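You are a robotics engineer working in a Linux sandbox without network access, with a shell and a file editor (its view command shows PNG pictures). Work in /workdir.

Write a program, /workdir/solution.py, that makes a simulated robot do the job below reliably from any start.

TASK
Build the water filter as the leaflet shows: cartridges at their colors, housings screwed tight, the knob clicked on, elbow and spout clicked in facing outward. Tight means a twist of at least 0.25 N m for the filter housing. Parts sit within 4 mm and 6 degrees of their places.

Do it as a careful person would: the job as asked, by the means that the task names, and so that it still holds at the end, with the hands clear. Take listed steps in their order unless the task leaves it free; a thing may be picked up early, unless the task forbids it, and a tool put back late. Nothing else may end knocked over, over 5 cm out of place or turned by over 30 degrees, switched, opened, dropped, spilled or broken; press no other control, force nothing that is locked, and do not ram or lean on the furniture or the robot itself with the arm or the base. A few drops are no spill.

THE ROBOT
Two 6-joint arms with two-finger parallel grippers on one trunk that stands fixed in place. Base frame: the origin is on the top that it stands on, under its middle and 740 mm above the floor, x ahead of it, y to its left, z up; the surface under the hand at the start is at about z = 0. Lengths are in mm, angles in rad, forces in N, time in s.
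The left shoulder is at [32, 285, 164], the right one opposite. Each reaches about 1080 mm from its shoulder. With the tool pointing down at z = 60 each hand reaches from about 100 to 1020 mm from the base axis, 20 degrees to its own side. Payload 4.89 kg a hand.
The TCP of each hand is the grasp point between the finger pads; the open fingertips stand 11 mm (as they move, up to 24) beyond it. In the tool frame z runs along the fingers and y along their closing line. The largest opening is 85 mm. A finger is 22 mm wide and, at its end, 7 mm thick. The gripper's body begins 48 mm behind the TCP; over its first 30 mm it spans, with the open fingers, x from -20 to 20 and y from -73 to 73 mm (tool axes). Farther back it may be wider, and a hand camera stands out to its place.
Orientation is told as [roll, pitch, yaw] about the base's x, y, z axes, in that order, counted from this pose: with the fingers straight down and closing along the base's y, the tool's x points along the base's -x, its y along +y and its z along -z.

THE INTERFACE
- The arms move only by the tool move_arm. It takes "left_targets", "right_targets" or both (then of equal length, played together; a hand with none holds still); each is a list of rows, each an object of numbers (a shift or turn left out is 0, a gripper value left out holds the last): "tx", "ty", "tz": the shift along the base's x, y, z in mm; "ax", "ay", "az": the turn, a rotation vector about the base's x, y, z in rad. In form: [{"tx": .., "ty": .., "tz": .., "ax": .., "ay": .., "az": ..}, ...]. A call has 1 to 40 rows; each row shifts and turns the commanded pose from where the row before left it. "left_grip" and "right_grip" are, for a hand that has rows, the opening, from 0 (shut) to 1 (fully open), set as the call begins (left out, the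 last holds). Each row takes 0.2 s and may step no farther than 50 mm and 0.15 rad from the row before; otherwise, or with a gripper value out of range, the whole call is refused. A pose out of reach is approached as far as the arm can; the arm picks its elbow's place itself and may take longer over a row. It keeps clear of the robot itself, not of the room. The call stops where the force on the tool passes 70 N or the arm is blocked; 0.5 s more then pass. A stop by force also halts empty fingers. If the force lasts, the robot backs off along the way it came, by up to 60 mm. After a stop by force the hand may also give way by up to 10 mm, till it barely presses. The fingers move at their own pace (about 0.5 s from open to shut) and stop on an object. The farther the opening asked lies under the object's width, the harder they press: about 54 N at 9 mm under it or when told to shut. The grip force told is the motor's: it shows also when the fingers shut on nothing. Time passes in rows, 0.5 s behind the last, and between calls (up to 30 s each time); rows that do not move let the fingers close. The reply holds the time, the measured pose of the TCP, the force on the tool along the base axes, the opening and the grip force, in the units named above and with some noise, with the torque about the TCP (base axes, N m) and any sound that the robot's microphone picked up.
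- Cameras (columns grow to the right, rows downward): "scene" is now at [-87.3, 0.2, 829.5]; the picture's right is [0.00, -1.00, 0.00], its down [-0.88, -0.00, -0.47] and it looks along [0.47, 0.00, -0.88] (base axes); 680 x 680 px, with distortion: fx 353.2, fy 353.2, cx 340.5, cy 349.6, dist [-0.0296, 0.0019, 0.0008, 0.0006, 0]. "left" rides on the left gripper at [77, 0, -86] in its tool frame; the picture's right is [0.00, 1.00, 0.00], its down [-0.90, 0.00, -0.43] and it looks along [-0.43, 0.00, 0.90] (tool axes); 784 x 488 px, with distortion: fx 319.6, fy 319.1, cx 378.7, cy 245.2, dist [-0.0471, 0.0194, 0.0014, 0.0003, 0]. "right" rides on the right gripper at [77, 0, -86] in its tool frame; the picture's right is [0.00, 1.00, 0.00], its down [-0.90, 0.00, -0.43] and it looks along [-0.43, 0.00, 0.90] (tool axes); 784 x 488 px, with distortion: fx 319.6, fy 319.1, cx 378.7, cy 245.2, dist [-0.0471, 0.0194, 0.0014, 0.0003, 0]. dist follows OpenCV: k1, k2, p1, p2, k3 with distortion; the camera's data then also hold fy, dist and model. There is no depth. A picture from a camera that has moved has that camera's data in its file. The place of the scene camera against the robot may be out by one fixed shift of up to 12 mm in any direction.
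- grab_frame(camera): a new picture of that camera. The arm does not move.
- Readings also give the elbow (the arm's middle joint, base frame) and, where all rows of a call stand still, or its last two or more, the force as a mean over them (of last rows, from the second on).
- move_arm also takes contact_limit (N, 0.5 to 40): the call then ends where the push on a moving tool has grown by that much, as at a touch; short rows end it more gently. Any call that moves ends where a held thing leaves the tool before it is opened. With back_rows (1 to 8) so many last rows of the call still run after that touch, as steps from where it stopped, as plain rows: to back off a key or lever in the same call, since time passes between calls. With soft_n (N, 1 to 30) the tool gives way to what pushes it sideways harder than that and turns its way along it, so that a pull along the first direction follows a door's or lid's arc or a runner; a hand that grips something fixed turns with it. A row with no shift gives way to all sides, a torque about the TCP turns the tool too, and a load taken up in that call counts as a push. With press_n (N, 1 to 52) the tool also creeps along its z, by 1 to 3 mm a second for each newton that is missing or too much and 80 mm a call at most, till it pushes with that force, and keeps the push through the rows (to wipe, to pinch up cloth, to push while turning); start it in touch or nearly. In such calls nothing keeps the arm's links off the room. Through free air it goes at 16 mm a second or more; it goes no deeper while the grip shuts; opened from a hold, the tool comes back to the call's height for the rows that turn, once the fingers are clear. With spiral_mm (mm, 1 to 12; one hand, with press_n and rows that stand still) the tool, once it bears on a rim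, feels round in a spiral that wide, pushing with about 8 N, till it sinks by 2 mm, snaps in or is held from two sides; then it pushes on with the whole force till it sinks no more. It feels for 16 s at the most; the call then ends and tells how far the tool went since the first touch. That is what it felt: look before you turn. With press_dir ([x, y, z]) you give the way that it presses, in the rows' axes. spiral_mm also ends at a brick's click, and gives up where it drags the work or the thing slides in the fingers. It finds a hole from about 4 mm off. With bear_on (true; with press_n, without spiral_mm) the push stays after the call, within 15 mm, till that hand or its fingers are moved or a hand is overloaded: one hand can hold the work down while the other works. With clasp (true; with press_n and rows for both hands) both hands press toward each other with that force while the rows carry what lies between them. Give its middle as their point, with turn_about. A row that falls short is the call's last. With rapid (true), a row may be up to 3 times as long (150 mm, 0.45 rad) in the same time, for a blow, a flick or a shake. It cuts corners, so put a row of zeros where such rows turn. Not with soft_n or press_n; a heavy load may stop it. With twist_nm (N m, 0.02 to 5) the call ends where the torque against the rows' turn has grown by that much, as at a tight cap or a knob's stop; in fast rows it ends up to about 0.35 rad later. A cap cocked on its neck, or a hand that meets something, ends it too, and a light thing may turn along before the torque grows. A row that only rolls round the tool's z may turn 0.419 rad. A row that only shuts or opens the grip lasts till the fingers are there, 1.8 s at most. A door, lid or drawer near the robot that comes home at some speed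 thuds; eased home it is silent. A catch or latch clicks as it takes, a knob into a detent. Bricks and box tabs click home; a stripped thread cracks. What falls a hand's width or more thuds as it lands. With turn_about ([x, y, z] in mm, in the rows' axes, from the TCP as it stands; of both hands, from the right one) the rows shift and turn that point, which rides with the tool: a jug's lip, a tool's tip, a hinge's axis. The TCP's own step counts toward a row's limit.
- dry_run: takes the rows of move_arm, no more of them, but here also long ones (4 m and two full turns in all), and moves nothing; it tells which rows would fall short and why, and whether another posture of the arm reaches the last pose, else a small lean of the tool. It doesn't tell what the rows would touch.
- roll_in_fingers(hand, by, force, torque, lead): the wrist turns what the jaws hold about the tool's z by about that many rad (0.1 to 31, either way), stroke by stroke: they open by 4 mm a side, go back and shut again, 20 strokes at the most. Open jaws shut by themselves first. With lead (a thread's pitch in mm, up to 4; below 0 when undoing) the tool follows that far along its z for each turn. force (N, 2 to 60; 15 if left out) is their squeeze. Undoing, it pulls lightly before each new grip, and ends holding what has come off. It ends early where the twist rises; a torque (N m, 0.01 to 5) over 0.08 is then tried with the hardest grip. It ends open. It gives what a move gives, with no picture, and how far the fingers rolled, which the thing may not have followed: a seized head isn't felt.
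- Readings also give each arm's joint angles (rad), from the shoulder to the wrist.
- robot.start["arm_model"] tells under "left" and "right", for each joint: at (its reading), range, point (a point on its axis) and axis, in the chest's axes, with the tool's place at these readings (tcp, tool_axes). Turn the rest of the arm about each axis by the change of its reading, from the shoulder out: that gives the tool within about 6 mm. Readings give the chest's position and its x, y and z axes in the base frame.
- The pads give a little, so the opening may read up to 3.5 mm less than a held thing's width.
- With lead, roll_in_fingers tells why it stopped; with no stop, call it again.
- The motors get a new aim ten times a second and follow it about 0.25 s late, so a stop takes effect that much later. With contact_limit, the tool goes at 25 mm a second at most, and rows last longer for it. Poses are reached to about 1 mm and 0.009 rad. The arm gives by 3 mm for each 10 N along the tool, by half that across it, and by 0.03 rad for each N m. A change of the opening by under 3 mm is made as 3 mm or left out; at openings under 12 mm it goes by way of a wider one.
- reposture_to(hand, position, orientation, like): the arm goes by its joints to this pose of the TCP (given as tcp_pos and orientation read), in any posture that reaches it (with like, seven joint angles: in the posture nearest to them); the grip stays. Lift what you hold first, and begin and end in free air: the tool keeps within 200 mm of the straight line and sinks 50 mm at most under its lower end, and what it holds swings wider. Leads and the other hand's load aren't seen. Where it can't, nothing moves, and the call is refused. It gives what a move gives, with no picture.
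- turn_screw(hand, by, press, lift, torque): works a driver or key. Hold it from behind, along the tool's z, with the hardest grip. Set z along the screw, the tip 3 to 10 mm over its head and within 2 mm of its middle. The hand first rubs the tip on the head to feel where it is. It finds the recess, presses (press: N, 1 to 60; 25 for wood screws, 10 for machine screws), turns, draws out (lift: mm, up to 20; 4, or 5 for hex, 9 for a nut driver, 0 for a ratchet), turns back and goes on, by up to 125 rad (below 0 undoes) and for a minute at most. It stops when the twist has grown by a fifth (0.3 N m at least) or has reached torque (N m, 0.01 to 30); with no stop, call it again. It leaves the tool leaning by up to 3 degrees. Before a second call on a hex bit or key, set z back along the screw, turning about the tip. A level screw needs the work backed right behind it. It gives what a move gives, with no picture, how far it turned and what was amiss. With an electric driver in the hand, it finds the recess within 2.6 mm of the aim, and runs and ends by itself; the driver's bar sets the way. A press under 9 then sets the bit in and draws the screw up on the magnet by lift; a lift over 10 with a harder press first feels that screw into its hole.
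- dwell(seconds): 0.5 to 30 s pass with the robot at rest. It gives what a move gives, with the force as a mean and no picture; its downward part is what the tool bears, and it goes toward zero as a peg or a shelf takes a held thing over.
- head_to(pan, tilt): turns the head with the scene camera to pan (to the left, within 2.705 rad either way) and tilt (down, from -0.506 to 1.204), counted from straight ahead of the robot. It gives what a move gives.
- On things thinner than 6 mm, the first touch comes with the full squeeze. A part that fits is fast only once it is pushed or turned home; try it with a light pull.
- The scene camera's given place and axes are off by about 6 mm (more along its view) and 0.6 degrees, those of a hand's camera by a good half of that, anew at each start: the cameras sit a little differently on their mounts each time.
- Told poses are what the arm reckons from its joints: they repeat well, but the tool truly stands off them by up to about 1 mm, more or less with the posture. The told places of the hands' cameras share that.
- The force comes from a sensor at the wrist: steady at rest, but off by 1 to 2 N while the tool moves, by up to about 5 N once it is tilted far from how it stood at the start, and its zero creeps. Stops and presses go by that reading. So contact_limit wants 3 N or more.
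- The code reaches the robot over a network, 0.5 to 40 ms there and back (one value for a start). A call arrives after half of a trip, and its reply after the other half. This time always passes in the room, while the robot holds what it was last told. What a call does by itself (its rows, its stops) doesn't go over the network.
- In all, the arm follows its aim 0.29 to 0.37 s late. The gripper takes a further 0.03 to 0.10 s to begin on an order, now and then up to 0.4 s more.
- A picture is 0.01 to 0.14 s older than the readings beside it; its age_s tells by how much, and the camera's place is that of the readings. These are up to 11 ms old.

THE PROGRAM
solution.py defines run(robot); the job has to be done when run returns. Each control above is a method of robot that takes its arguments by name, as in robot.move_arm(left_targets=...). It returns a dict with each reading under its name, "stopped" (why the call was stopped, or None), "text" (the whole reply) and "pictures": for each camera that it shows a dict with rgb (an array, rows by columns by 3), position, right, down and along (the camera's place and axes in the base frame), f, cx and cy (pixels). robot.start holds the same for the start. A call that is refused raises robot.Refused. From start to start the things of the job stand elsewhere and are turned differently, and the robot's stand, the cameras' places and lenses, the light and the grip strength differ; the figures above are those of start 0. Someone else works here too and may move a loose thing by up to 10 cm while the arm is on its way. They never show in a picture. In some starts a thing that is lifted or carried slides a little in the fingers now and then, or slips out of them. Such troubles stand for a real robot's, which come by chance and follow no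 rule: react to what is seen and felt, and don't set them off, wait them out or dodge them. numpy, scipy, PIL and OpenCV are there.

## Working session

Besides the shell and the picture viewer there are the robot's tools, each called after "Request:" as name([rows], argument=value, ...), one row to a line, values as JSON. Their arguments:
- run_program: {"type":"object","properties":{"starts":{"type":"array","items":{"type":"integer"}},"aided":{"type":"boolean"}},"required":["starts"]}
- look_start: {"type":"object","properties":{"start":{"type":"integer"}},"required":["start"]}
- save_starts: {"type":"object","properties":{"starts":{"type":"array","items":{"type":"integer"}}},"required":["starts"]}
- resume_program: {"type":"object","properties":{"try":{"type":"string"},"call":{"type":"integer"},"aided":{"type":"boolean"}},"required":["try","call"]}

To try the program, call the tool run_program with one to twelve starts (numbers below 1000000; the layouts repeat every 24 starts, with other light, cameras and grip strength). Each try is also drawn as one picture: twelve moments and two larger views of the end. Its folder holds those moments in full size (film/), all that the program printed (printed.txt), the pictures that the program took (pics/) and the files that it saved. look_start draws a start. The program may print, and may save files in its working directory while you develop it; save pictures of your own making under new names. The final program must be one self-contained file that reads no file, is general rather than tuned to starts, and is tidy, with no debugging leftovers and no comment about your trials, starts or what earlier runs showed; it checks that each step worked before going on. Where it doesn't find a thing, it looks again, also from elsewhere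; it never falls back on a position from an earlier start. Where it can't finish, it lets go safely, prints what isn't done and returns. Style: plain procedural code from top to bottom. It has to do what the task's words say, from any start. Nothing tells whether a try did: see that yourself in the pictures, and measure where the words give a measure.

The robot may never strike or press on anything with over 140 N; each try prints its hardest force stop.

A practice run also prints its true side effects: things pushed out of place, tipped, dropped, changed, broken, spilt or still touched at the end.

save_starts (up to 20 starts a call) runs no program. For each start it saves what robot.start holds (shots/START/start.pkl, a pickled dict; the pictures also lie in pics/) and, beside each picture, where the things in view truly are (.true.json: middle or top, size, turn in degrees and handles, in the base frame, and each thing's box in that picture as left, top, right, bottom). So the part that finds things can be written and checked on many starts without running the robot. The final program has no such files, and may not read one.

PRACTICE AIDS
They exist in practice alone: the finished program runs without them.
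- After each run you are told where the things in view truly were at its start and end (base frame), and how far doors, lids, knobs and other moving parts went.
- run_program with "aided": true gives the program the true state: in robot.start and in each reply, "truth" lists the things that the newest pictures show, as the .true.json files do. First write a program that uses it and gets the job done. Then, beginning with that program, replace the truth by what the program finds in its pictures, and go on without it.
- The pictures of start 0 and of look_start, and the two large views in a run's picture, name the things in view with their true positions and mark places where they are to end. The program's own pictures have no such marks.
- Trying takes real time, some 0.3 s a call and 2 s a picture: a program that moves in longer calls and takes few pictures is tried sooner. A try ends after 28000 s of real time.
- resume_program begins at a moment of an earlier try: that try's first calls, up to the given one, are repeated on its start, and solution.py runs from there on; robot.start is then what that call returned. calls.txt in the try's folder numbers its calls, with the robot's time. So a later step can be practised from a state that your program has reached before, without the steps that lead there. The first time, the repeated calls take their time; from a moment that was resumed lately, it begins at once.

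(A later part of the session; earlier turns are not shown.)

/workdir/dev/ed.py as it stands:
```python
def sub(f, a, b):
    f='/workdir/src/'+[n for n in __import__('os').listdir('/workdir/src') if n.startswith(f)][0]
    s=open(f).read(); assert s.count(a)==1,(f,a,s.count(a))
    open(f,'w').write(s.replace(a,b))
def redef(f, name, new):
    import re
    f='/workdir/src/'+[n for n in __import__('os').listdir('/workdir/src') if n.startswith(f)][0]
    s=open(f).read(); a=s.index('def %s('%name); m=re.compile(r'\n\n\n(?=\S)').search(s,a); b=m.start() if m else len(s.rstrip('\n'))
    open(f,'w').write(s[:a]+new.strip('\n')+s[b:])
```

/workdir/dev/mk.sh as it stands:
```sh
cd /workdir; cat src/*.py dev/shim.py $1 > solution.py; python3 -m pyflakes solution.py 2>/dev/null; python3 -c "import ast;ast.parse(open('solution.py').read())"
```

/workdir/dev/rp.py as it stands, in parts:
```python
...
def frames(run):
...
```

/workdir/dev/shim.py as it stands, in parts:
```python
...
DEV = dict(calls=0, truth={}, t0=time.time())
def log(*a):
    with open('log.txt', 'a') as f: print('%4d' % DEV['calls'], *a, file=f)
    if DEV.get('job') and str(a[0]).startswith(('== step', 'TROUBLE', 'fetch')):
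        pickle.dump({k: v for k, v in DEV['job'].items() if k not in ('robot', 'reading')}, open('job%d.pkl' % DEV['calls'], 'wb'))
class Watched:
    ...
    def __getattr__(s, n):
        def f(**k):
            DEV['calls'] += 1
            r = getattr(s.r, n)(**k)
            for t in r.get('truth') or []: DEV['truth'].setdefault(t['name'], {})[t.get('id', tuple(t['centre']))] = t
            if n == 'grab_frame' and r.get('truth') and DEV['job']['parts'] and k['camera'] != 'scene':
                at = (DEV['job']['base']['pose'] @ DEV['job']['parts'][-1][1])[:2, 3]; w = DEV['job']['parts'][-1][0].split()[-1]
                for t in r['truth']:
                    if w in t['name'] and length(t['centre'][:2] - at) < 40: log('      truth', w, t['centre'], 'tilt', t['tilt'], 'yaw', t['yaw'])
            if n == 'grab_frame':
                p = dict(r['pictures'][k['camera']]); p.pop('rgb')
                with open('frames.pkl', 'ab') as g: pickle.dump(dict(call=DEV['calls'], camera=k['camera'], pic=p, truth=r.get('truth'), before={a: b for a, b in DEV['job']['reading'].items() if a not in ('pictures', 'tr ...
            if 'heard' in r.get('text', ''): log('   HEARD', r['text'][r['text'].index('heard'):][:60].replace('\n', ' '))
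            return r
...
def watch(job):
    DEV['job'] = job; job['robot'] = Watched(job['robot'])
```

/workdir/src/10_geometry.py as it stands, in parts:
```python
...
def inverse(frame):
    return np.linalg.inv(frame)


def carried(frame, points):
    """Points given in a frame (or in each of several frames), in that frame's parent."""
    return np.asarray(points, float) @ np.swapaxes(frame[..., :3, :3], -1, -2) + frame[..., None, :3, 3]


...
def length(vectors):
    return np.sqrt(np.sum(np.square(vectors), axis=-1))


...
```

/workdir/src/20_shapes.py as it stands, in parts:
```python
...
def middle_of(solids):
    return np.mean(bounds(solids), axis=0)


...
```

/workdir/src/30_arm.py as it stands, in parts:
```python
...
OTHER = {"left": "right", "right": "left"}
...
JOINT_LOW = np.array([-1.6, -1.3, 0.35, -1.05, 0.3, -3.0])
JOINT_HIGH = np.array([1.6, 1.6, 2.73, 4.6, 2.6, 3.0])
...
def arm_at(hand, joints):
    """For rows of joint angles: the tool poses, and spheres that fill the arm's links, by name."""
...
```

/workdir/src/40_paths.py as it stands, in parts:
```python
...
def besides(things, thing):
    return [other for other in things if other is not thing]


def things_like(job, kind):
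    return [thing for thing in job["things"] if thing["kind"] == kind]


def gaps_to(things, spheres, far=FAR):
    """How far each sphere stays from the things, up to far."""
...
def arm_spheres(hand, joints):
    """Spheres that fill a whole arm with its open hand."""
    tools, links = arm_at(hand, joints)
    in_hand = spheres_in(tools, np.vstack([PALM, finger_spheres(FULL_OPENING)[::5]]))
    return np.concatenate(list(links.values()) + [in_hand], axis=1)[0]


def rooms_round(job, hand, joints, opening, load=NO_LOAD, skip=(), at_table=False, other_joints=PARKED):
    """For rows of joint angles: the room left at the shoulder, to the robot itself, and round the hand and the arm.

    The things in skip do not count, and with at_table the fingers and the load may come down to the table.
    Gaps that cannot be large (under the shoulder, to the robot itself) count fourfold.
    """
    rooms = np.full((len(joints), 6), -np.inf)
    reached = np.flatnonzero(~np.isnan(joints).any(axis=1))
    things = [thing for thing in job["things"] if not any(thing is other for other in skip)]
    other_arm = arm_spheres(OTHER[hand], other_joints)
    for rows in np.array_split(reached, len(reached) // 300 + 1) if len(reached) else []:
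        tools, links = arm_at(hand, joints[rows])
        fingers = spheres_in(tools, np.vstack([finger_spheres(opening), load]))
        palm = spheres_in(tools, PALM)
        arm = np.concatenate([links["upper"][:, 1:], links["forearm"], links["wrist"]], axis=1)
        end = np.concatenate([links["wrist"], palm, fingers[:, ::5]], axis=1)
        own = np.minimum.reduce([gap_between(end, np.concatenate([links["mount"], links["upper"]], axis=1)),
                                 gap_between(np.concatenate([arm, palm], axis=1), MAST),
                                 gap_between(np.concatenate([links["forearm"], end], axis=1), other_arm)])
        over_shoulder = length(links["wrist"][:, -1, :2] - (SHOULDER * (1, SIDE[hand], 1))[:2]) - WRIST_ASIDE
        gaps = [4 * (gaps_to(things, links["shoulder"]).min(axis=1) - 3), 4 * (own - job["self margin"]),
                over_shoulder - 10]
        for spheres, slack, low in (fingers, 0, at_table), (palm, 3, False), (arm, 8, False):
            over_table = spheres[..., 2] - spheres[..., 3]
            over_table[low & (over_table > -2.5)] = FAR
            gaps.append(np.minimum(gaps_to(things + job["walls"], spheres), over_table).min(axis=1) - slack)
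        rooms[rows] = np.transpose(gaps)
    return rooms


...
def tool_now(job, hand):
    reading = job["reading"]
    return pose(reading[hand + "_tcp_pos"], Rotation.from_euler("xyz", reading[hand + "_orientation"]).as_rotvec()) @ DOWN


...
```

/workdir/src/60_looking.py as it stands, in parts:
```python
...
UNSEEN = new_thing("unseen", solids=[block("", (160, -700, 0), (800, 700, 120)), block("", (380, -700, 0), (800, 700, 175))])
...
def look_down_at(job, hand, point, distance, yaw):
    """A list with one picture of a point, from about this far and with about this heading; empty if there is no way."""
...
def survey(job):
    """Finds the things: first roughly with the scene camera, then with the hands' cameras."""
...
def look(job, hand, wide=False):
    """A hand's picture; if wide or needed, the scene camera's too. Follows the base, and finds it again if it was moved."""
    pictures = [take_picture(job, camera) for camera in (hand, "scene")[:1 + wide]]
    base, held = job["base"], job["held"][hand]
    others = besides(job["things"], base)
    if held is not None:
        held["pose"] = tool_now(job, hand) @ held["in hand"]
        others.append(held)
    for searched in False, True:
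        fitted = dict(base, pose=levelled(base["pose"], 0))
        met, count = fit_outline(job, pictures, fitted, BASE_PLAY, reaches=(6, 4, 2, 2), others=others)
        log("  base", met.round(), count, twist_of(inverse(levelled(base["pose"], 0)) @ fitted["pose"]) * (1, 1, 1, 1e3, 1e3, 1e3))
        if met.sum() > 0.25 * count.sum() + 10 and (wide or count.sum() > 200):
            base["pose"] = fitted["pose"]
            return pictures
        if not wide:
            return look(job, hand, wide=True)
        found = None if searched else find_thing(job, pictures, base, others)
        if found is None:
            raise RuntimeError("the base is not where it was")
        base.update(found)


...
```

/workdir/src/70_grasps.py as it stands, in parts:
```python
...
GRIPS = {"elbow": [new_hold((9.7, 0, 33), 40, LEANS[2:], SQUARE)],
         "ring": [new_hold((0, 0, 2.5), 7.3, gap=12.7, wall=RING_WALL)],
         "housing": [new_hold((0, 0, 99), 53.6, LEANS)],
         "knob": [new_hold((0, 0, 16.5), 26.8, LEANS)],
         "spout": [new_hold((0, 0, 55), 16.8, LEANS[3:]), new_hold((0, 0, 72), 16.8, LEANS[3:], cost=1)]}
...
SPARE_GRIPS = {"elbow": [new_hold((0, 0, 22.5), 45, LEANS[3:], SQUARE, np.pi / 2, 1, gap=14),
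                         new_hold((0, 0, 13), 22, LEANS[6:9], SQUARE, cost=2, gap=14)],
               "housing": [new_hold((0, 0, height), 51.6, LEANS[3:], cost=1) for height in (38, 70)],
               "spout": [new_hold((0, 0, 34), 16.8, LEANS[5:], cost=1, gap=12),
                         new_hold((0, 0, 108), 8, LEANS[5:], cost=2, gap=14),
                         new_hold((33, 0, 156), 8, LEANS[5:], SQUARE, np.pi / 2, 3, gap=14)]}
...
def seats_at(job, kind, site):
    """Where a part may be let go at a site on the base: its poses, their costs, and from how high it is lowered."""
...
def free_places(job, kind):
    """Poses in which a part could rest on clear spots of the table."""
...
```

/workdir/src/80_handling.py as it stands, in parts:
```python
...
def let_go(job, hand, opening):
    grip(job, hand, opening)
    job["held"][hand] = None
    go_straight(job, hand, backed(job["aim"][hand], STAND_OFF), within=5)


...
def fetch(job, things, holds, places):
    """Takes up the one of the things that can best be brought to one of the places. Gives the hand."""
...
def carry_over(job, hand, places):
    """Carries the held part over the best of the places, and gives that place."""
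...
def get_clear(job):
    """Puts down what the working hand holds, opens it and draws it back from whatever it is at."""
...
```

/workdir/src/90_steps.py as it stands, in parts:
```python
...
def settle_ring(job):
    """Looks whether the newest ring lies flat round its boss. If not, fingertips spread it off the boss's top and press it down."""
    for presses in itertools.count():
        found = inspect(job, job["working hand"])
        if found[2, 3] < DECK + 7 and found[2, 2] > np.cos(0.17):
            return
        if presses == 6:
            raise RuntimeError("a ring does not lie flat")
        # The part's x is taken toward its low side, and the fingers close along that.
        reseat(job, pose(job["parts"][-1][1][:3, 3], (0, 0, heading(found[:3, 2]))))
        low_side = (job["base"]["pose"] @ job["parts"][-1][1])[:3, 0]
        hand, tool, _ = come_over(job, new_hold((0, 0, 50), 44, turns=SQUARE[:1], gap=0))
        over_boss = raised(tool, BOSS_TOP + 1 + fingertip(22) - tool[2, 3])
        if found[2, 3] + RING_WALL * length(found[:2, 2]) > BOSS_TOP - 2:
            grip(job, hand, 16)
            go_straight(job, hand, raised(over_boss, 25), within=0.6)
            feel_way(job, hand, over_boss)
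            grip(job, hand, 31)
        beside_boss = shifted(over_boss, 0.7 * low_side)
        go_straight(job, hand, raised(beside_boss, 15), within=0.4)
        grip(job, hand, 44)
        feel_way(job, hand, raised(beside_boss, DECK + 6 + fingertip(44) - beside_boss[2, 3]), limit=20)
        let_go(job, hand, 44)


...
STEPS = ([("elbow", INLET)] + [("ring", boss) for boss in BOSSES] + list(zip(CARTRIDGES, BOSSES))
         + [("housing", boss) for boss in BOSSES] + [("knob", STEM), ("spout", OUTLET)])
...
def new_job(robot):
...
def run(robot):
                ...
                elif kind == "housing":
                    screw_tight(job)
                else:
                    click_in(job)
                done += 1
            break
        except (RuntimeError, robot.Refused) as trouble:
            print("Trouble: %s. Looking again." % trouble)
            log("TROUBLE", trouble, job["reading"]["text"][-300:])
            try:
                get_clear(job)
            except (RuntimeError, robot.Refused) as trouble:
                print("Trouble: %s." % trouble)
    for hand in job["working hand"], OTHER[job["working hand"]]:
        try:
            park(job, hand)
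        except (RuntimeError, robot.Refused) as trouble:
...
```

View /workdir/view/a.png

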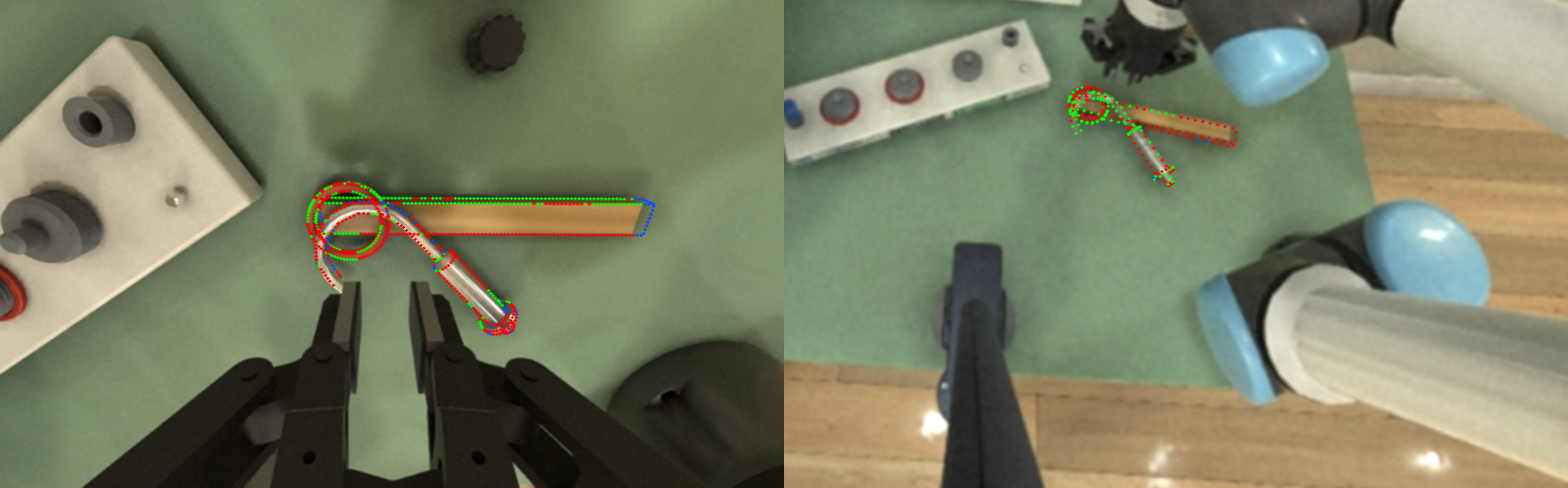

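```bash
cd /workdir && python3 - <<'E'
exec(open('/workdir/dev/ed.py').read())
sub('40','''    other_arm = arm_spheres(OTHER[hand], other_joints)
    for rows''','''    other_arm = arm_spheres(OTHER[hand], other_joints)
    # The shoulder sweeps low over the table as the arm swings outward, so all that it passes counts.
    swings = np.arange(JOINT_HIGH[0], JOINT_LOW[0], -0.04)
    shoulders = arm_at(hand, np.outer(swings, np.eye(6)[0]))[1]["shoulder"]
    swept = np.minimum.accumulate(gaps_to(things, shoulders).min(axis=1))
    for rows''')
sub('40','''        gaps = [4 * (gaps_to(things, links["shoulder"]).min(axis=1) - 3), 4 * (own - job["self margin"]),
                over_shoulder - 10]''','''        gaps = [4 * (np.interp(-joints[rows, 0], -swings, swept) - 3), 4 * (own - job["self margin"]), over_shoulder - 10]''')
sub('60','''        if not wide:
            return look(job, hand, wide=True)
''','''        if not wide:
            return look(job, hand, wide=True)
        if count.sum() < 60:
            return pictures
''')
sub('90','let_go(job, hand, 44)','let_go(job, hand, 52)')
sub('90','''log("TROUBLE", trouble, job["reading"]["text"][-300:])''','''log("TROUBLE", trouble, "|", job["reading"].get("stopped"), tool_now(job, job["working hand"])[:3, 3])''')
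E
cat > dev/x7.py <<'E'

# deliberate drops, to collect pictures of dropped things
_move = move
def move(job, hand, goals, *a, **k):
    if DEV.get('drop') and job['held'][hand] is not None and len(goals) > 4:
        n = int(DEV.pop('drop') * (len(goals) - 2)) + 1
        _move(job, hand, goals[:n], *a, **k)
        log('DROP', job['held'][hand]['kind'], tool_now(job, hand)[:3, 3])
        DEV['at'] = tool_now(job, hand)[:3, 3]
        _move(job, hand, goals[n:n + 3] + [goals[min(n + 2, len(goals) - 1)]] * 5, opening=min(85, job['opening'][hand] + 12))
        job['held'][hand] = None
        return 'dropped'
    return _move(job, hand, goals, *a, **k)
def run(robot):
    job = new_job(robot); watch(job); survey(job)
    rng = np.random.default_rng(int(abs(job['base']['pose'][0, 3] * 1000)))
    steps = [STEPS[i] for i in rng.permutation([0, 11, 7, 10, 1, 4, 4 + rng.integers(1, 3)])]
    for kind, site in steps:
        log('== step', kind)
        try:
            hand = fetch(job, things_like(job, kind), GRIPS[kind] + SPARE_GRIPS.get(kind, []), free_places(job, kind))
            before = copy.deepcopy({k: v for k, v in job.items() if k not in ('robot', 'reading')})
            DEV['drop'] = rng.uniform(0.2, 1.0)
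            carry_over(job, hand, seats_at(job, kind, site))
            log('no drop')
        except (RuntimeError, robot.Refused) as e:
            log('TROUBLE', e)
        DEV.pop('drop', None)
        try:
            get_clear(job)
            first = DEV['calls']
            if 'at' not in DEV:
                survey(job); continue
            at = DEV.pop('at')
            try: survey(job)
            except RuntimeError as e: log('TROUBLE', e)
            job['things'] = besides(job['things'], UNSEEN) + [UNSEEN]
            second = DEV['calls']
            name = {'elbow': 'inlet elbow', 'spout': 'filter spout', 'housing': 'filter housing', 'knob': 'flow knob', 'ring': 'seal ring'}.get(kind) or kind.replace(' ', ' filter ')
            T = [t for c, ts in DEV['seen'] if c > first for t in ts if t['name'] == name]
            old = [carried(t['pose'], middle_of(t['solids']))[0] for t in before['things'] if t['kind'] == kind]
            T = [t for t in T if all(length(t['centre'] - o) > 8 for o in old)]
            if T:
                t = min(T, key=lambda t: length(t['centre'][:2] - at[:2]))
                log('   landed', t['centre'], t['tilt'])
                hand = 'left' if t['centre'][1] > 0 else 'right'
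                for yaw in -2.1, 0, 2.1:
                    look_down_at(job, hand, np.array(t['centre']), 170, yaw)
            pickle.dump(dict(before=before, kind=kind, first=first, second=second, last=DEV['calls'], truth=t if T else None, at=at), open('case%d.pkl' % first, 'wb'))
            job['things'] = besides(job['things'], UNSEEN)
        except (RuntimeError, robot.Refused) as e:
            log('TROUBLE', e)
import copy
E
python3 - <<'E'
s=open('/workdir/dev/shim.py').read()
s=s.replace("""            for t in r.get('truth') or []: DEV['truth'].setdefault(t['name'], {})[t.get('id', tuple(t['centre']))] = t
""","""            if n == 'grab_frame': DEV.setdefault('seen', []).append((DEV['calls'], r.get('truth') or []))
""")
open('/workdir/dev/shim.py','w').write(s)
E
sh dev/mk.sh dev/x7.py
cat > dev/t11.py <<'E'
# truth moves of things between consecutive sightings
exec(open('/workdir/dev/rp.py').read())
for run in sorted(glob.glob('/workdir/runs/%s_start*'%sys.argv[1])):
    F=frames(os.path.basename(run));seen={};out=[]
    for c,x in F.items():
        for t in x['truth'] or []:
            L=seen.setdefault(t['name'],[]);p=np.array(t['centre']);n={'seal ring':3,'filter housing':3}.get(t['name'],1)
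            if not any(length(p-q)<8 for q in L):
                if len(L)>=n and p[2]<60 and not any(h for h in x['job']['held'].values()) and length(p[:2]-x['job']['base']['pose'][:2,3])>1 and abs(carried(inverse(x['job']['base']['pose']),p)[0,1])>40: out.append('%d %s %s'%(c,t['name'].split()[-1],p.astype(int).tolist()))
                L.append(p)
    print(run[-8:],out[:8])
E
python3 dev/t11.py 044;python3 dev/t11.py 039
```

```text
_start25 ['46 elbow [426, 31, 9]']
_start27 ['53 housing [341, 442, 28]']
_start29 ['81 housing [321, -396, 28]', '115 housing [242, -2, 28]']
_start30 ['54 elbow [380, 320, 9]', '71 housing [543, 318, 28]', '90 spout [461, 439, 7]', '210 ring [284, -416, 15]']
_start32 ['110 ring [165, -314, 15]', '156 rest [187, -356, 6]']
_start33 ['51 spout [198, 278, 10]']
_start34 ['56 spout [519, -420, 10]']
_start35 ['51 elbow [200, -61, 9]', '63 spout [241, -179, 17]', '322 ring [295, -153, 15]', '322 spout [238, -191, 17]', '324 rest [282, -238, 6]']
9_start0 ['53 housing [464, 377, 28]', '68 housing [377, 2, 28]', '85 spout [261, 400, 10]']
9_start2 ['51 elbow [319, -140, 9]']
9_start4 ['54 spout [421, -141, 10]', '635 spout [202, 120, 10]']
9_start7 ['215 ring [358, -446, 3]', '703 spout [377, 122, 10]']
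```

Request:
run_program(starts=[48,50,51,57,58,60,62,65], aided=true)

```text
start 48: the program ran to its end; ended at 1043 s after 290 calls; force stops 0; side effects: none; picture: runs/045_start48/film.png
truly, at the start (base frame, mm): water filter base middle [177.0, -10.0, 33.0], turned 89.0 degrees; seal ring middle [281.0, -266.0, 15.0], turned -80.0 degrees; white filter cartridge middle [358.0, 122.0, 45.0], turned 51.0 degrees; seal ring middle [296.0, -349.0, 15.0], turned -80.0 degrees; black filter cartridge middle [404.0, 474.0, 45.0], turned -133.0 degrees; seal ring middle [311.0, -432.0, 15.0], turned -80.0 degrees; green filter cartridge middle [172.0, 278.0, 45.0], turned 60.0 degrees; filter housing middle [364.0, 257.0, 28.0], turned 39.0 degrees; filter housing middle [272.0, 393.0, 28.0], turned 173.0 degrees; filter housing middle [604.0, 307.0, 28.0], turned -35.0 degrees; inlet elbow middle [431.0, -217.0, 9.0], turned -32.0 degrees; flow knob middle [354.0, -124.0, 11.0], turned -126.0 degrees; filter spout middle [533.0, -439.0, 10.0], turned -20.0 degrees; spout holder middle [457.0, -389.0, 11.0], turned -79.0 degrees; water filter leaflet middle [594.0, 10.0, 133.0], turned -87.0 degrees; seal rest middle [296.0, -349.0, 6.0], turned -80.0 degrees
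truly, at the end (base frame, mm): water filter base middle [177.0, -10.0, 33.0], turned 89.0 degrees; seal ring middle [281.0, -267.0, 15.0], turned -80.0 degrees; white filter cartridge middle [325.0, -76.0, 19.0], turned 89.0 degrees; seal ring middle [296.0, -349.0, 15.0], turned -80.0 degrees; black filter cartridge middle [404.0, 474.0, 45.0], turned -133.0 degrees; seal ring middle [300.0, -306.0, 20.0], turned 52.0 degrees; green filter cartridge middle [326.0, 90.0, 19.0], turned 16.0 degrees; filter housing middle [364.0, 257.0, 28.0], turned 39.0 degrees; filter housing middle [272.0, 393.0, 28.0], turned 173.0 degrees; filter housing middle [380.0, -3.0, 28.0], turned -84.0 degrees; inlet elbow middle [398.0, -260.0, 9.0], turned 90.0 degrees; flow knob middle [398.0, 159.0, 13.0], turned 77.0 degrees; filter spout middle [339.0, -140.0, 10.0], turned 90.0 degrees; water filter leaflet middle [594.0, 10.0, 133.0], turned -87.0 degrees; seal rest middle [296.0, -349.0, 6.0], turned -80.0 degrees; spout holder middle [457.0, -389.0, 11.0], turned -79.0 degrees

start 50: the program ran to its end; ended at 1339 s after 361 calls; force stops 0; side effects: none; picture: runs/045_start50/film.png
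truly, at the start (base frame, mm): water filter base middle [316.0, 82.0, 33.0], turned -48.0 degrees; seal ring middle [178.0, -195.0, 15.0], turned -67.0 degrees; seal ring middle [211.0, -273.0, 15.0], turned -67.0 degrees; seal ring middle [244.0, -350.0, 15.0], turned -67.0 degrees; green filter cartridge middle [297.0, 487.0, 45.0], turned 95.0 degrees; filter housing middle [344.0, 357.0, 57.0], turned -63.0 degrees; filter housing middle [476.0, 509.0, 28.0], turned 177.0 degrees; filter housing middle [479.0, 339.0, 28.0], turned -11.0 degrees; inlet elbow middle [430.0, -142.0, 9.0], turned 87.0 degrees; flow knob middle [341.0, -228.0, 11.0], turned 8.0 degrees; filter spout middle [432.0, -405.0, 10.0], turned -46.0 degrees; water filter leaflet middle [627.0, 50.0, 133.0], turned -94.0 degrees; spout holder middle [447.0, -245.0, 11.0], turned -90.0 degrees
truly, at the end (base frame, mm): water filter base middle [316.0, 82.0, 33.0], turned -48.0 degrees; seal ring middle [260.0, 106.0, 33.0], turned 162.0 degrees; white filter cartridge middle [320.0, 288.0, 19.0], turned -73.0 degrees; seal ring middle [212.0, -273.0, 15.0], turned -67.0 degrees; black filter cartridge middle [215.0, 460.0, 45.0], turned 104.0 degrees; seal ring middle [244.0, -350.0, 15.0], turned -67.0 degrees; green filter cartridge middle [653.0, 355.0, 19.0], turned 93.0 degrees; filter housing middle [344.0, 357.0, 57.0], turned -63.0 degrees; filter housing middle [422.0, 202.0, 28.0], turned 85.0 degrees; filter housing middle [479.0, 339.0, 28.0], turned -11.0 degrees; inlet elbow middle [199.0, -39.0, 9.0], turned 90.0 degrees; flow knob middle [371.0, -104.0, 13.0], turned -94.0 degrees; filter spout middle [383.0, -441.0, 10.0], turned -135.0 degrees; spout holder middle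 [447.0, -245.0, 11.0], turned -90.0 degrees; seal rest middle [212.0, -273.0, 6.0], turned -67.0 degrees; water filter leaflet middle [627.0, 50.0, 133.0], turned -94.0 degrees

start 51: the program ran to its end; ended at 985 s after 288 calls; force stops 0; side effects: none; picture: runs/045_start51/film.png
truly, at the start (base frame, mm): water filter base middle [310.0, -38.0, 33.0], turned -13.0 degrees; seal ring middle [255.0, -232.0, 15.0], turned -109.0 degrees; white filter cartridge middle [350.0, 123.0, 45.0], turned 75.0 degrees; seal ring middle [227.0, -312.0, 15.0], turned -109.0 degrees; green filter cartridge middle [249.0, 273.0, 45.0], turned 140.0 degrees; filter housing middle [446.0, 92.0, 28.0], turned -64.0 degrees; filter housing middle [488.0, 394.0, 28.0], turned 79.0 degrees; filter housing middle [374.0, 264.0, 28.0], turned -54.0 degrees; inlet elbow middle [391.0, -194.0, 9.0], turned 168.0 degrees; flow knob middle [330.0, -304.0, 11.0], turned -8.0 degrees; filter spout middle [396.0, -334.0, 10.0], turned 4.0 degrees; water filter leaflet middle [627.0, -34.0, 133.0], turned -89.0 degrees; spout holder middle [432.0, -288.0, 11.0], turned -70.0 degrees
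truly, at the end (base frame, mm): water filter base middle [310.0, -38.0, 33.0], turned -13.0 degrees; seal ring middle [265.0, -86.0, 25.0], turned 2.0 degrees; white filter cartridge middle [285.0, 172.0, 19.0], turned 155.0 degrees; seal ring middle [227.0, -311.0, 15.0], turned -109.0 degrees; black filter cartridge middle [404.0, 106.0, 19.0], turned -10.0 degrees; seal ring middle [199.0, -391.0, 15.0], turned -109.0 degrees; green filter cartridge middle [249.0, 273.0, 45.0], turned 140.0 degrees; filter housing middle [471.0, 39.0, 27.0], turned 119.0 degrees; filter housing middle [541.0, 291.0, 28.0], turned -88.0 degrees; filter housing middle [435.0, 307.0, 28.0], turned 35.0 degrees; inlet elbow middle [220.0, 140.0, 9.0], turned 90.0 degrees; flow knob middle [343.0, -499.0, 13.0], turned -32.0 degrees; filter spout middle [541.0, -440.0, 10.0], turned 90.0 degrees; water filter leaflet middle [627.0, -34.0, 133.0], turned -89.0 degrees

start 57: the program ran to its end; ended at 1128 s after 322 calls; force stops 0; side effects: none; picture: runs/045_start57/film.png
truly, at the start (base frame, mm): water filter base middle [307.0, 6.0, 33.0], turned -27.0 degrees; seal ring middle [269.0, -214.0, 15.0], turned -107.0 degrees; white filter cartridge middle [351.0, 250.0, 45.0], turned 30.0 degrees; seal ring middle [245.0, -295.0, 15.0], turned -107.0 degrees; black filter cartridge middle [332.0, 447.0, 45.0], turned 112.0 degrees; seal ring middle [221.0, -376.0, 15.0], turned -107.0 degrees; green filter cartridge middle [250.0, 423.0, 45.0], turned -23.0 degrees; filter housing middle [455.0, 218.0, 28.0], turned 165.0 degrees; filter housing middle [346.0, 375.0, 57.0], turned -87.0 degrees; filter housing middle [468.0, 374.0, 28.0], turned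 -30.0 degrees; inlet elbow middle [500.0, -320.0, 9.0], turned 35.0 degrees; flow knob middle [396.0, -181.0, 11.0], turned 65.0 degrees; filter spout middle [402.0, -453.0, 10.0], turned -77.0 degrees; water filter leaflet middle [610.0, -52.0, 133.0], turned -89.0 degrees; spout holder middle [386.0, -356.0, 11.0], turned -76.0 degrees; seal rest middle [245.0, -295.0, 6.0], turned -107.0 degrees
truly, at the end (base frame, mm): water filter base middle [307.0, 6.0, 33.0], turned -27.0 degrees; seal ring middle [242.0, 9.0, 33.0], turned 5.0 degrees; white filter cartridge middle [374.0, 108.0, 19.0], turned -100.0 degrees; seal ring middle [245.0, -295.0, 15.0], turned -107.0 degrees; black filter cartridge middle [332.0, 447.0, 45.0], turned 107.0 degrees; seal ring middle [221.0, -376.0, 15.0], turned -107.0 degrees; green filter cartridge middle [250.0, 423.0, 45.0], turned -23.0 degrees; filter housing middle [464.0, 254.0, 28.0], turned 76.0 degrees; filter housing middle [346.0, 375.0, 57.0], turned -87.0 degrees; filter housing middle [524.0, 333.0, 28.0], turned 53.0 degrees; inlet elbow middle [199.0, 280.0, 9.0], turned 90.0 degrees; flow knob middle [384.0, -211.0, 11.0], turned -169.0 degrees; filter spout middle [544.0, -362.0, 10.0], turned 72.0 degrees; seal rest middle [245.0, -295.0, 6.0], turned -107.0 degrees; water filter leaflet middle [610.0, -52.0, 133.0], turned -89.0 degrees; spout holder middle [386.0, -356.0, 11.0], turned -76.0 degrees

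start 58: the program ran to its end; ended at 1095 s after 317 calls; force stops 0; side effects: none; picture: runs/045_start58/film.png
truly, at the start (base frame, mm): water filter base middle [252.0, 68.0, 33.0], turned -122.0 degrees; seal ring middle [205.0, -182.0, 15.0], turned -97.0 degrees; white filter cartridge middle [184.0, 335.0, 45.0], turned -46.0 degrees; seal ring middle [195.0, -266.0, 15.0], turned -97.0 degrees; black filter cartridge middle [341.0, 522.0, 45.0], turned -4.0 degrees; seal ring middle [186.0, -349.0, 15.0], turned -97.0 degrees; green filter cartridge middle [312.0, 350.0, 45.0], turned -176.0 degrees; filter housing middle [407.0, 367.0, 57.0], turned -89.0 degrees; filter housing middle [371.0, 444.0, 57.0], turned -89.0 degrees; filter housing middle [500.0, 414.0, 28.0], turned -77.0 degrees; inlet elbow middle [470.0, -265.0, 9.0], turned 74.0 degrees; flow knob middle [477.0, -35.0, 11.0], turned -90.0 degrees; filter spout middle [382.0, -247.0, 10.0], turned -178.0 degrees; water filter leaflet middle [641.0, 90.0, 133.0], turned -90.0 degrees; spout holder middle [353.0, -278.0, 11.0], turned -99.0 degrees
truly, at the end (base frame, mm): water filter base middle [252.0, 68.0, 33.0], turned -122.0 degrees; seal ring middle [304.0, 68.0, 33.0], turned 149.0 degrees; white filter cartridge middle [234.0, 252.0, 19.0], turned -54.0 degrees; seal ring middle [195.0, -266.0, 15.0], turned -97.0 degrees; black filter cartridge middle [524.0, 288.0, 45.0], turned 2.0 degrees; seal ring middle [185.0, -349.0, 15.0], turned -97.0 degrees; green filter cartridge middle [312.0, 350.0, 45.0], turned -176.0 degrees; filter housing middle [407.0, 369.0, 57.0], turned -88.0 degrees; filter housing middle [371.0, 444.0, 57.0], turned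 -89.0 degrees; filter housing middle [368.0, 310.0, 28.0], turned -83.0 degrees; inlet elbow middle [541.0, -240.0, 9.0], turned 90.0 degrees; flow knob middle [412.0, -19.0, 11.0], turned -81.0 degrees; filter spout middle [500.0, -379.0, 10.0], turned -135.0 degrees; water filter leaflet middle [641.0, 90.0, 133.0], turned -90.0 degrees

start 60: the program ran to its end; ended at 1124 s after 312 calls; force stops 0; side effects: none; picture: runs/045_start60/film.png
truly, at the start (base frame, mm): water filter base middle [280.0, 139.0, 33.0], turned 35.0 degrees; seal ring middle [207.0, -160.0, 15.0], turned -127.0 degrees; seal ring middle [156.0, -227.0, 15.0], turned -127.0 degrees; seal ring middle [104.0, -294.0, 15.0], turned -127.0 degrees; filter housing middle [319.0, 359.0, 28.0], turned -11.0 degrees; filter housing middle [371.0, 466.0, 57.0], turned -80.0 degrees; filter housing middle [435.0, 364.0, 28.0], turned 96.0 degrees; inlet elbow middle [642.0, -122.0, 9.0], turned -78.0 degrees; flow knob middle [442.0, -129.0, 11.0], turned 71.0 degrees; filter spout middle [454.0, -334.0, 10.0], turned 74.0 degrees; water filter leaflet middle [614.0, 134.0, 133.0], turned -81.0 degrees; spout holder middle [466.0, -248.0, 11.0], turned -104.0 degrees
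truly, at the end (base frame, mm): water filter base middle [281.0, 139.0, 33.0], turned 35.0 degrees; seal ring middle [218.0, 48.0, 41.0], turned -116.0 degrees; white filter cartridge middle [163.0, 244.0, 18.0], turned -143.0 degrees; seal ring middle [156.0, -226.0, 15.0], turned -127.0 degrees; black filter cartridge middle [297.0, 280.0, 19.0], turned -132.0 degrees; seal ring middle [104.0, -293.0, 15.0], turned -127.0 degrees; green filter cartridge middle [297.0, 441.0, 45.0], turned -168.0 degrees; filter housing middle [321.0, 394.0, 27.0], turned 83.0 degrees; filter housing middle [94.0, 276.0, 27.0], turned -43.0 degrees; filter housing middle [435.0, 364.0, 28.0], turned 96.0 degrees; inlet elbow middle [563.0, -376.0, 9.0], turned 105.0 degrees; flow knob middle [459.0, -47.0, 11.0], turned 69.0 degrees; filter spout middle [320.0, -60.0, 10.0], turned 90.0 degrees; seal rest middle [156.0, -226.0, 6.0], turned -127.0 degrees; water filter leaflet middle [614.0, 134.0, 133.0], turned -81.0 degrees; spout holder middle [465.0, -248.0, 11.0], turned -104.0 degrees

start 62: the program ran to its end; ended at 924 s after 280 calls; force stops 0; side effects: none; picture: runs/045_start62/film.png
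truly, at the start (base frame, mm): water filter base middle [332.0, 28.0, 33.0], turned 18.0 degrees; seal ring middle [349.0, -219.0, 15.0], turned -119.0 degrees; white filter cartridge middle [209.0, 194.0, 45.0], turned -127.0 degrees; seal ring middle [308.0, -293.0, 15.0], turned -119.0 degrees; black filter cartridge middle [370.0, 330.0, 45.0], turned -81.0 degrees; seal ring middle [268.0, -367.0, 15.0], turned -119.0 degrees; green filter cartridge middle [219.0, 397.0, 45.0], turned -5.0 degrees; filter housing middle [463.0, 249.0, 28.0], turned 4.0 degrees; filter housing middle [365.0, 439.0, 57.0], turned -78.0 degrees; filter housing middle [498.0, 416.0, 28.0], turned -105.0 degrees; inlet elbow middle [535.0, -250.0, 9.0], turned 133.0 degrees; flow knob middle [487.0, -115.0, 11.0], turned -23.0 degrees; filter spout middle [487.0, -406.0, 10.0], turned -44.0 degrees; spout holder middle [447.0, -295.0, 11.0], turned -90.0 degrees; water filter leaflet middle [641.0, 40.0, 133.0], turned -90.0 degrees; seal rest middle [308.0, -293.0, 6.0], turned -119.0 degrees
truly, at the end (base frame, mm): water filter base middle [332.0, 28.0, 33.0], turned 18.0 degrees; seal ring middle [349.0, -219.0, 15.0], turned -119.0 degrees; white filter cartridge middle [255.0, 93.0, 34.0], turned -41.0 degrees; seal ring middle [319.0, -193.0, 12.0], turned -92.0 degrees; black filter cartridge middle [422.0, 216.0, 19.0], turned -86.0 degrees; seal ring middle [268.0, -367.0, 15.0], turned -119.0 degrees; green filter cartridge middle [219.0, 397.0, 45.0], turned -5.0 degrees; filter housing middle [462.0, 265.0, 28.0], turned 90.0 degrees; filter housing middle [365.0, 439.0, 57.0], turned -78.0 degrees; filter housing middle [539.0, 417.0, 28.0], turned -84.0 degrees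; inlet elbow middle [299.0, 301.0, 9.0], turned 90.0 degrees; flow knob middle [483.0, -100.0, 13.0], turned -155.0 degrees; filter spout middle [200.0, 241.0, 10.0], turned -136.0 degrees; water filter leaflet middle [641.0, 40.0, 133.0], turned -90.0 degrees

start 65: the program ran to its end; ended at 911 s after 264 calls; force stops 0; side effects: none; picture: runs/045_start65/film.png
truly, at the start (base frame, mm): water filter base middle [293.0, -4.0, 33.0], turned -7.0 degrees; seal ring middle [195.0, -196.0, 15.0], turned -82.0 degrees; white filter cartridge middle [149.0, 120.0, 45.0], turned 116.0 degrees; seal ring middle [207.0, -280.0, 15.0], turned -82.0 degrees; black filter cartridge middle [403.0, 467.0, 45.0], turned 73.0 degrees; green filter cartridge middle [243.0, 269.0, 45.0], turned -44.0 degrees; filter housing middle [361.0, 160.0, 28.0], turned 98.0 degrees; filter housing middle [351.0, 279.0, 57.0], turned -97.0 degrees; filter housing middle [507.0, 278.0, 28.0], turned 110.0 degrees; inlet elbow middle [416.0, -424.0, 9.0], turned 146.0 degrees; flow knob middle [294.0, -354.0, 11.0], turned -49.0 degrees; filter spout middle [427.0, -505.0, 10.0], turned -139.0 degrees; water filter leaflet middle [608.0, -67.0, 133.0], turned -87.0 degrees; spout holder middle [447.0, -345.0, 11.0], turned -90.0 degrees
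truly, at the end (base frame, mm): water filter base middle [293.0, -4.0, 33.0], turned -7.0 degrees; seal ring middle [205.0, -81.0, 3.0], turned -10.0 degrees; white filter cartridge middle [149.0, 120.0, 45.0], turned 116.0 degrees; seal ring middle [207.0, -280.0, 15.0], turned -82.0 degrees; black filter cartridge middle [281.0, 220.0, 19.0], turned -40.0 degrees; seal ring middle [220.0, -363.0, 15.0], turned -82.0 degrees; green filter cartridge middle [243.0, 269.0, 45.0], turned -44.0 degrees; filter housing middle [467.0, 177.0, 28.0], turned -164.0 degrees; filter housing middle [373.0, 333.0, 28.0], turned 33.0 degrees; filter housing middle [507.0, 278.0, 28.0], turned 110.0 degrees; inlet elbow middle [260.0, 421.0, 9.0], turned 90.0 degrees; flow knob middle [425.0, -271.0, 11.0], turned -137.0 degrees; filter spout middle [341.0, -180.0, 10.0], turned 90.0 degrees; seal rest middle [207.0, -280.0, 6.0], turned -82.0 degrees; spout holder middle [448.0, -344.0, 11.0], turned -90.0 degrees; water filter leaflet middle [609.0, -67.0, 133.0], turned -87.0 degrees
```

```bash
cd /workdir; ls runs/045_start*/case*.pkl | wc -l; for d in runs/045_start*; do echo "--- ${d##*_}"; grep -E "DROP|landed|TROUBLE|no drop|survey \['|HEARD" $d/log.txt | grep -v "was stopped on its way" | sed 's/  */ /g; s/\.[0-9]*//g' | awk '/DROP/{printf "\n%s", $0; next} {printf " |%s", substr($0,1,70)}'; echo; done
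```

```text
32
--- start48
 | 41 TROUBLE there is no room to put down the housing
 75 DROP knob [231 119 121] | 92 landed [231, 119, 41] 0 | 108 TROUBLE there is no room to put down the spout | 142 TROUBLE there is no room to put down the elbow
 197 DROP green cartridge [190 108 177] | 215 landed [326, 90, 19] 90
 233 DROP ring [ 313 -292 100] | 250 landed [300, -306, 20] 0
 267 DROP white cartridge [229 -74 202] | 284 landed [325, -76, 19] 90
--- start50
 | 42 TROUBLE there is no room to put down the elbow
 77 DROP ring [241 106 144] | 78 HEARD heard: thud | 110 survey ['ring'] | 110 TROUBLE not found: ring | 110 landed [260, 106, 33] 0
 125 DROP green cartridge [575 353 223] | 126 HEARD heard: thud | 157 survey ['ring'] | 157 TROUBLE not found: ring | 157 landed [653, 355, 19] 90 | 172 TROUBLE there is no room to put down the housing | 214 survey ['ring'] | 214 TROUBLE not found: ring
 224 DROP white cartridge [258 243 154 ] | 258 survey ['ring'] | 258 TROUBLE not found: ring | 258 landed [320, 288, 19] 90 | 274 TROUBLE there is no room to put down the spout | 314 survey ['ring'] | 314 TROUBLE not found: ring
 323 DROP knob [393 -88 104] | 355 survey ['ring'] | 355 TROUBLE not found: ring | 355 landed [371, -104, 13] 88
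--- start51

 47 DROP ring [ 246 -101 116] | 64 landed [265, -86, 25] 66 | 80 TROUBLE there is no room to put down the elbow | 111 TROUBLE there is no room to put down the housing
 145 DROP knob [ 405 -345 116] | 146 HEARD heard: thud | 181 landed [343, -499, 13] 88 | 195 TROUBLE there is no room to put down the spout
 231 DROP black cartridge [374 263 197] | 248 landed [383, 109, 18] 90
 264 DROP white cartridge [304 58 145] | 281 landed [285, 172, 19] 90
--- start57
 | 42 TROUBLE the left arm was stopped on a straight way | 68 TROUBLE there is no room to put down the elbow | 97 TROUBLE the housing is not where it was
 124 DROP ring [227 0 126] | 161 survey ['ring'] | 161 TROUBLE not found: ring | 161 landed [242, 9, 33] 0
 178 DROP white cartridge [330 188 136] | 213 survey ['ring'] | 213 TROUBLE not found: ring | 213 landed [374, 108, 19] 90
 232 DROP knob [ 420 -125 92] | 266 survey ['ring'] | 266 TROUBLE not found: ring | 266 landed [384, -211, 11] 0 | 280 TROUBLE there is no room to put down the spout | 322 survey ['ring'] | 322 TROUBLE not found: ring
--- start58

 43 DROP ring [312 62 132 ] | 75 survey ['ring'] | 75 TROUBLE not found: ring | 75 landed [304, 68, 33] 0
 91 DROP housing [409 192 242] | 92 HEARD heard: thud | 108 landed [368, 310, 28] 91
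 125 DROP black cartridge [496 311 392] | 126 HEARD heard: thud | 157 landed [524, 288, 45] 0
 173 DROP knob [411 -19 92] | 192 landed [412, -19, 11] 0
 209 DROP white cartridge [225 390 390] | 210 HEARD heard: thud | 228 landed [234, 252, 19] 90 | 243 TROUBLE there is no room to put down the elbow | 292 TROUBLE there is no room to put down the spout
--- start60

 42 DROP housing [262 123 270] | 59 landed [96, 276, 28] 91
 75 DROP white cartridge [210 126 206] | 76 HEARD heard: thud | 92 landed [218, 288, 19] 90 | 108 TROUBLE the fingers missed the knob
 137 DROP black cartridge [400 317 231] | 138 HEARD heard: thud | 156 landed [297, 280, 19] 90
 177 DROP ring [217 69 129] | 211 landed [218, 48, 41] 31 | 228 TROUBLE there is no room to put down the elbow | 230 HEARD heard: thud stopped in row 16 (right hand): the held thing  | 272 TROUBLE there is no room to put down the spout
--- start62
 | 41 TROUBLE there is no room to put down the housing
 76 DROP black cartridge [356 88 207] | 77 HEARD heard: thud | 93 landed [422, 216, 19] 90 | 109 TROUBLE there is no room to put down the elbow
 145 DROP ring [ 319 -176 100] | 163 landed [319, -193, 12] 23
 183 DROP white cartridge [238 92 170] | 184 HEARD heard: thud | 202 landed [255, 93, 34] 66
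 220 DROP knob [495 -44 83] | 237 landed [483, -100, 13] 88 | 255 TROUBLE there is no room to put down the spout
--- start65
 | 42 TROUBLE there is no room to put down the spout | 76 TROUBLE there is no room to put down the elbow | 105 TROUBLE the white cartridge is not where it was
 133 DROP knob [ 389 -236 78] | 152 landed [425, -271, 11] 180
 170 DROP housing [343 230 226] | 188 landed [373, 333, 28] 91
 204 DROP black cartridge [364 88 190] | 205 HEARD heard: thud | 221 landed [281, 220, 19] 90
 240 DROP ring [193 -76 116] | 241 HEARD heard: thud | 257 landed [205, -81, 3] 0
```

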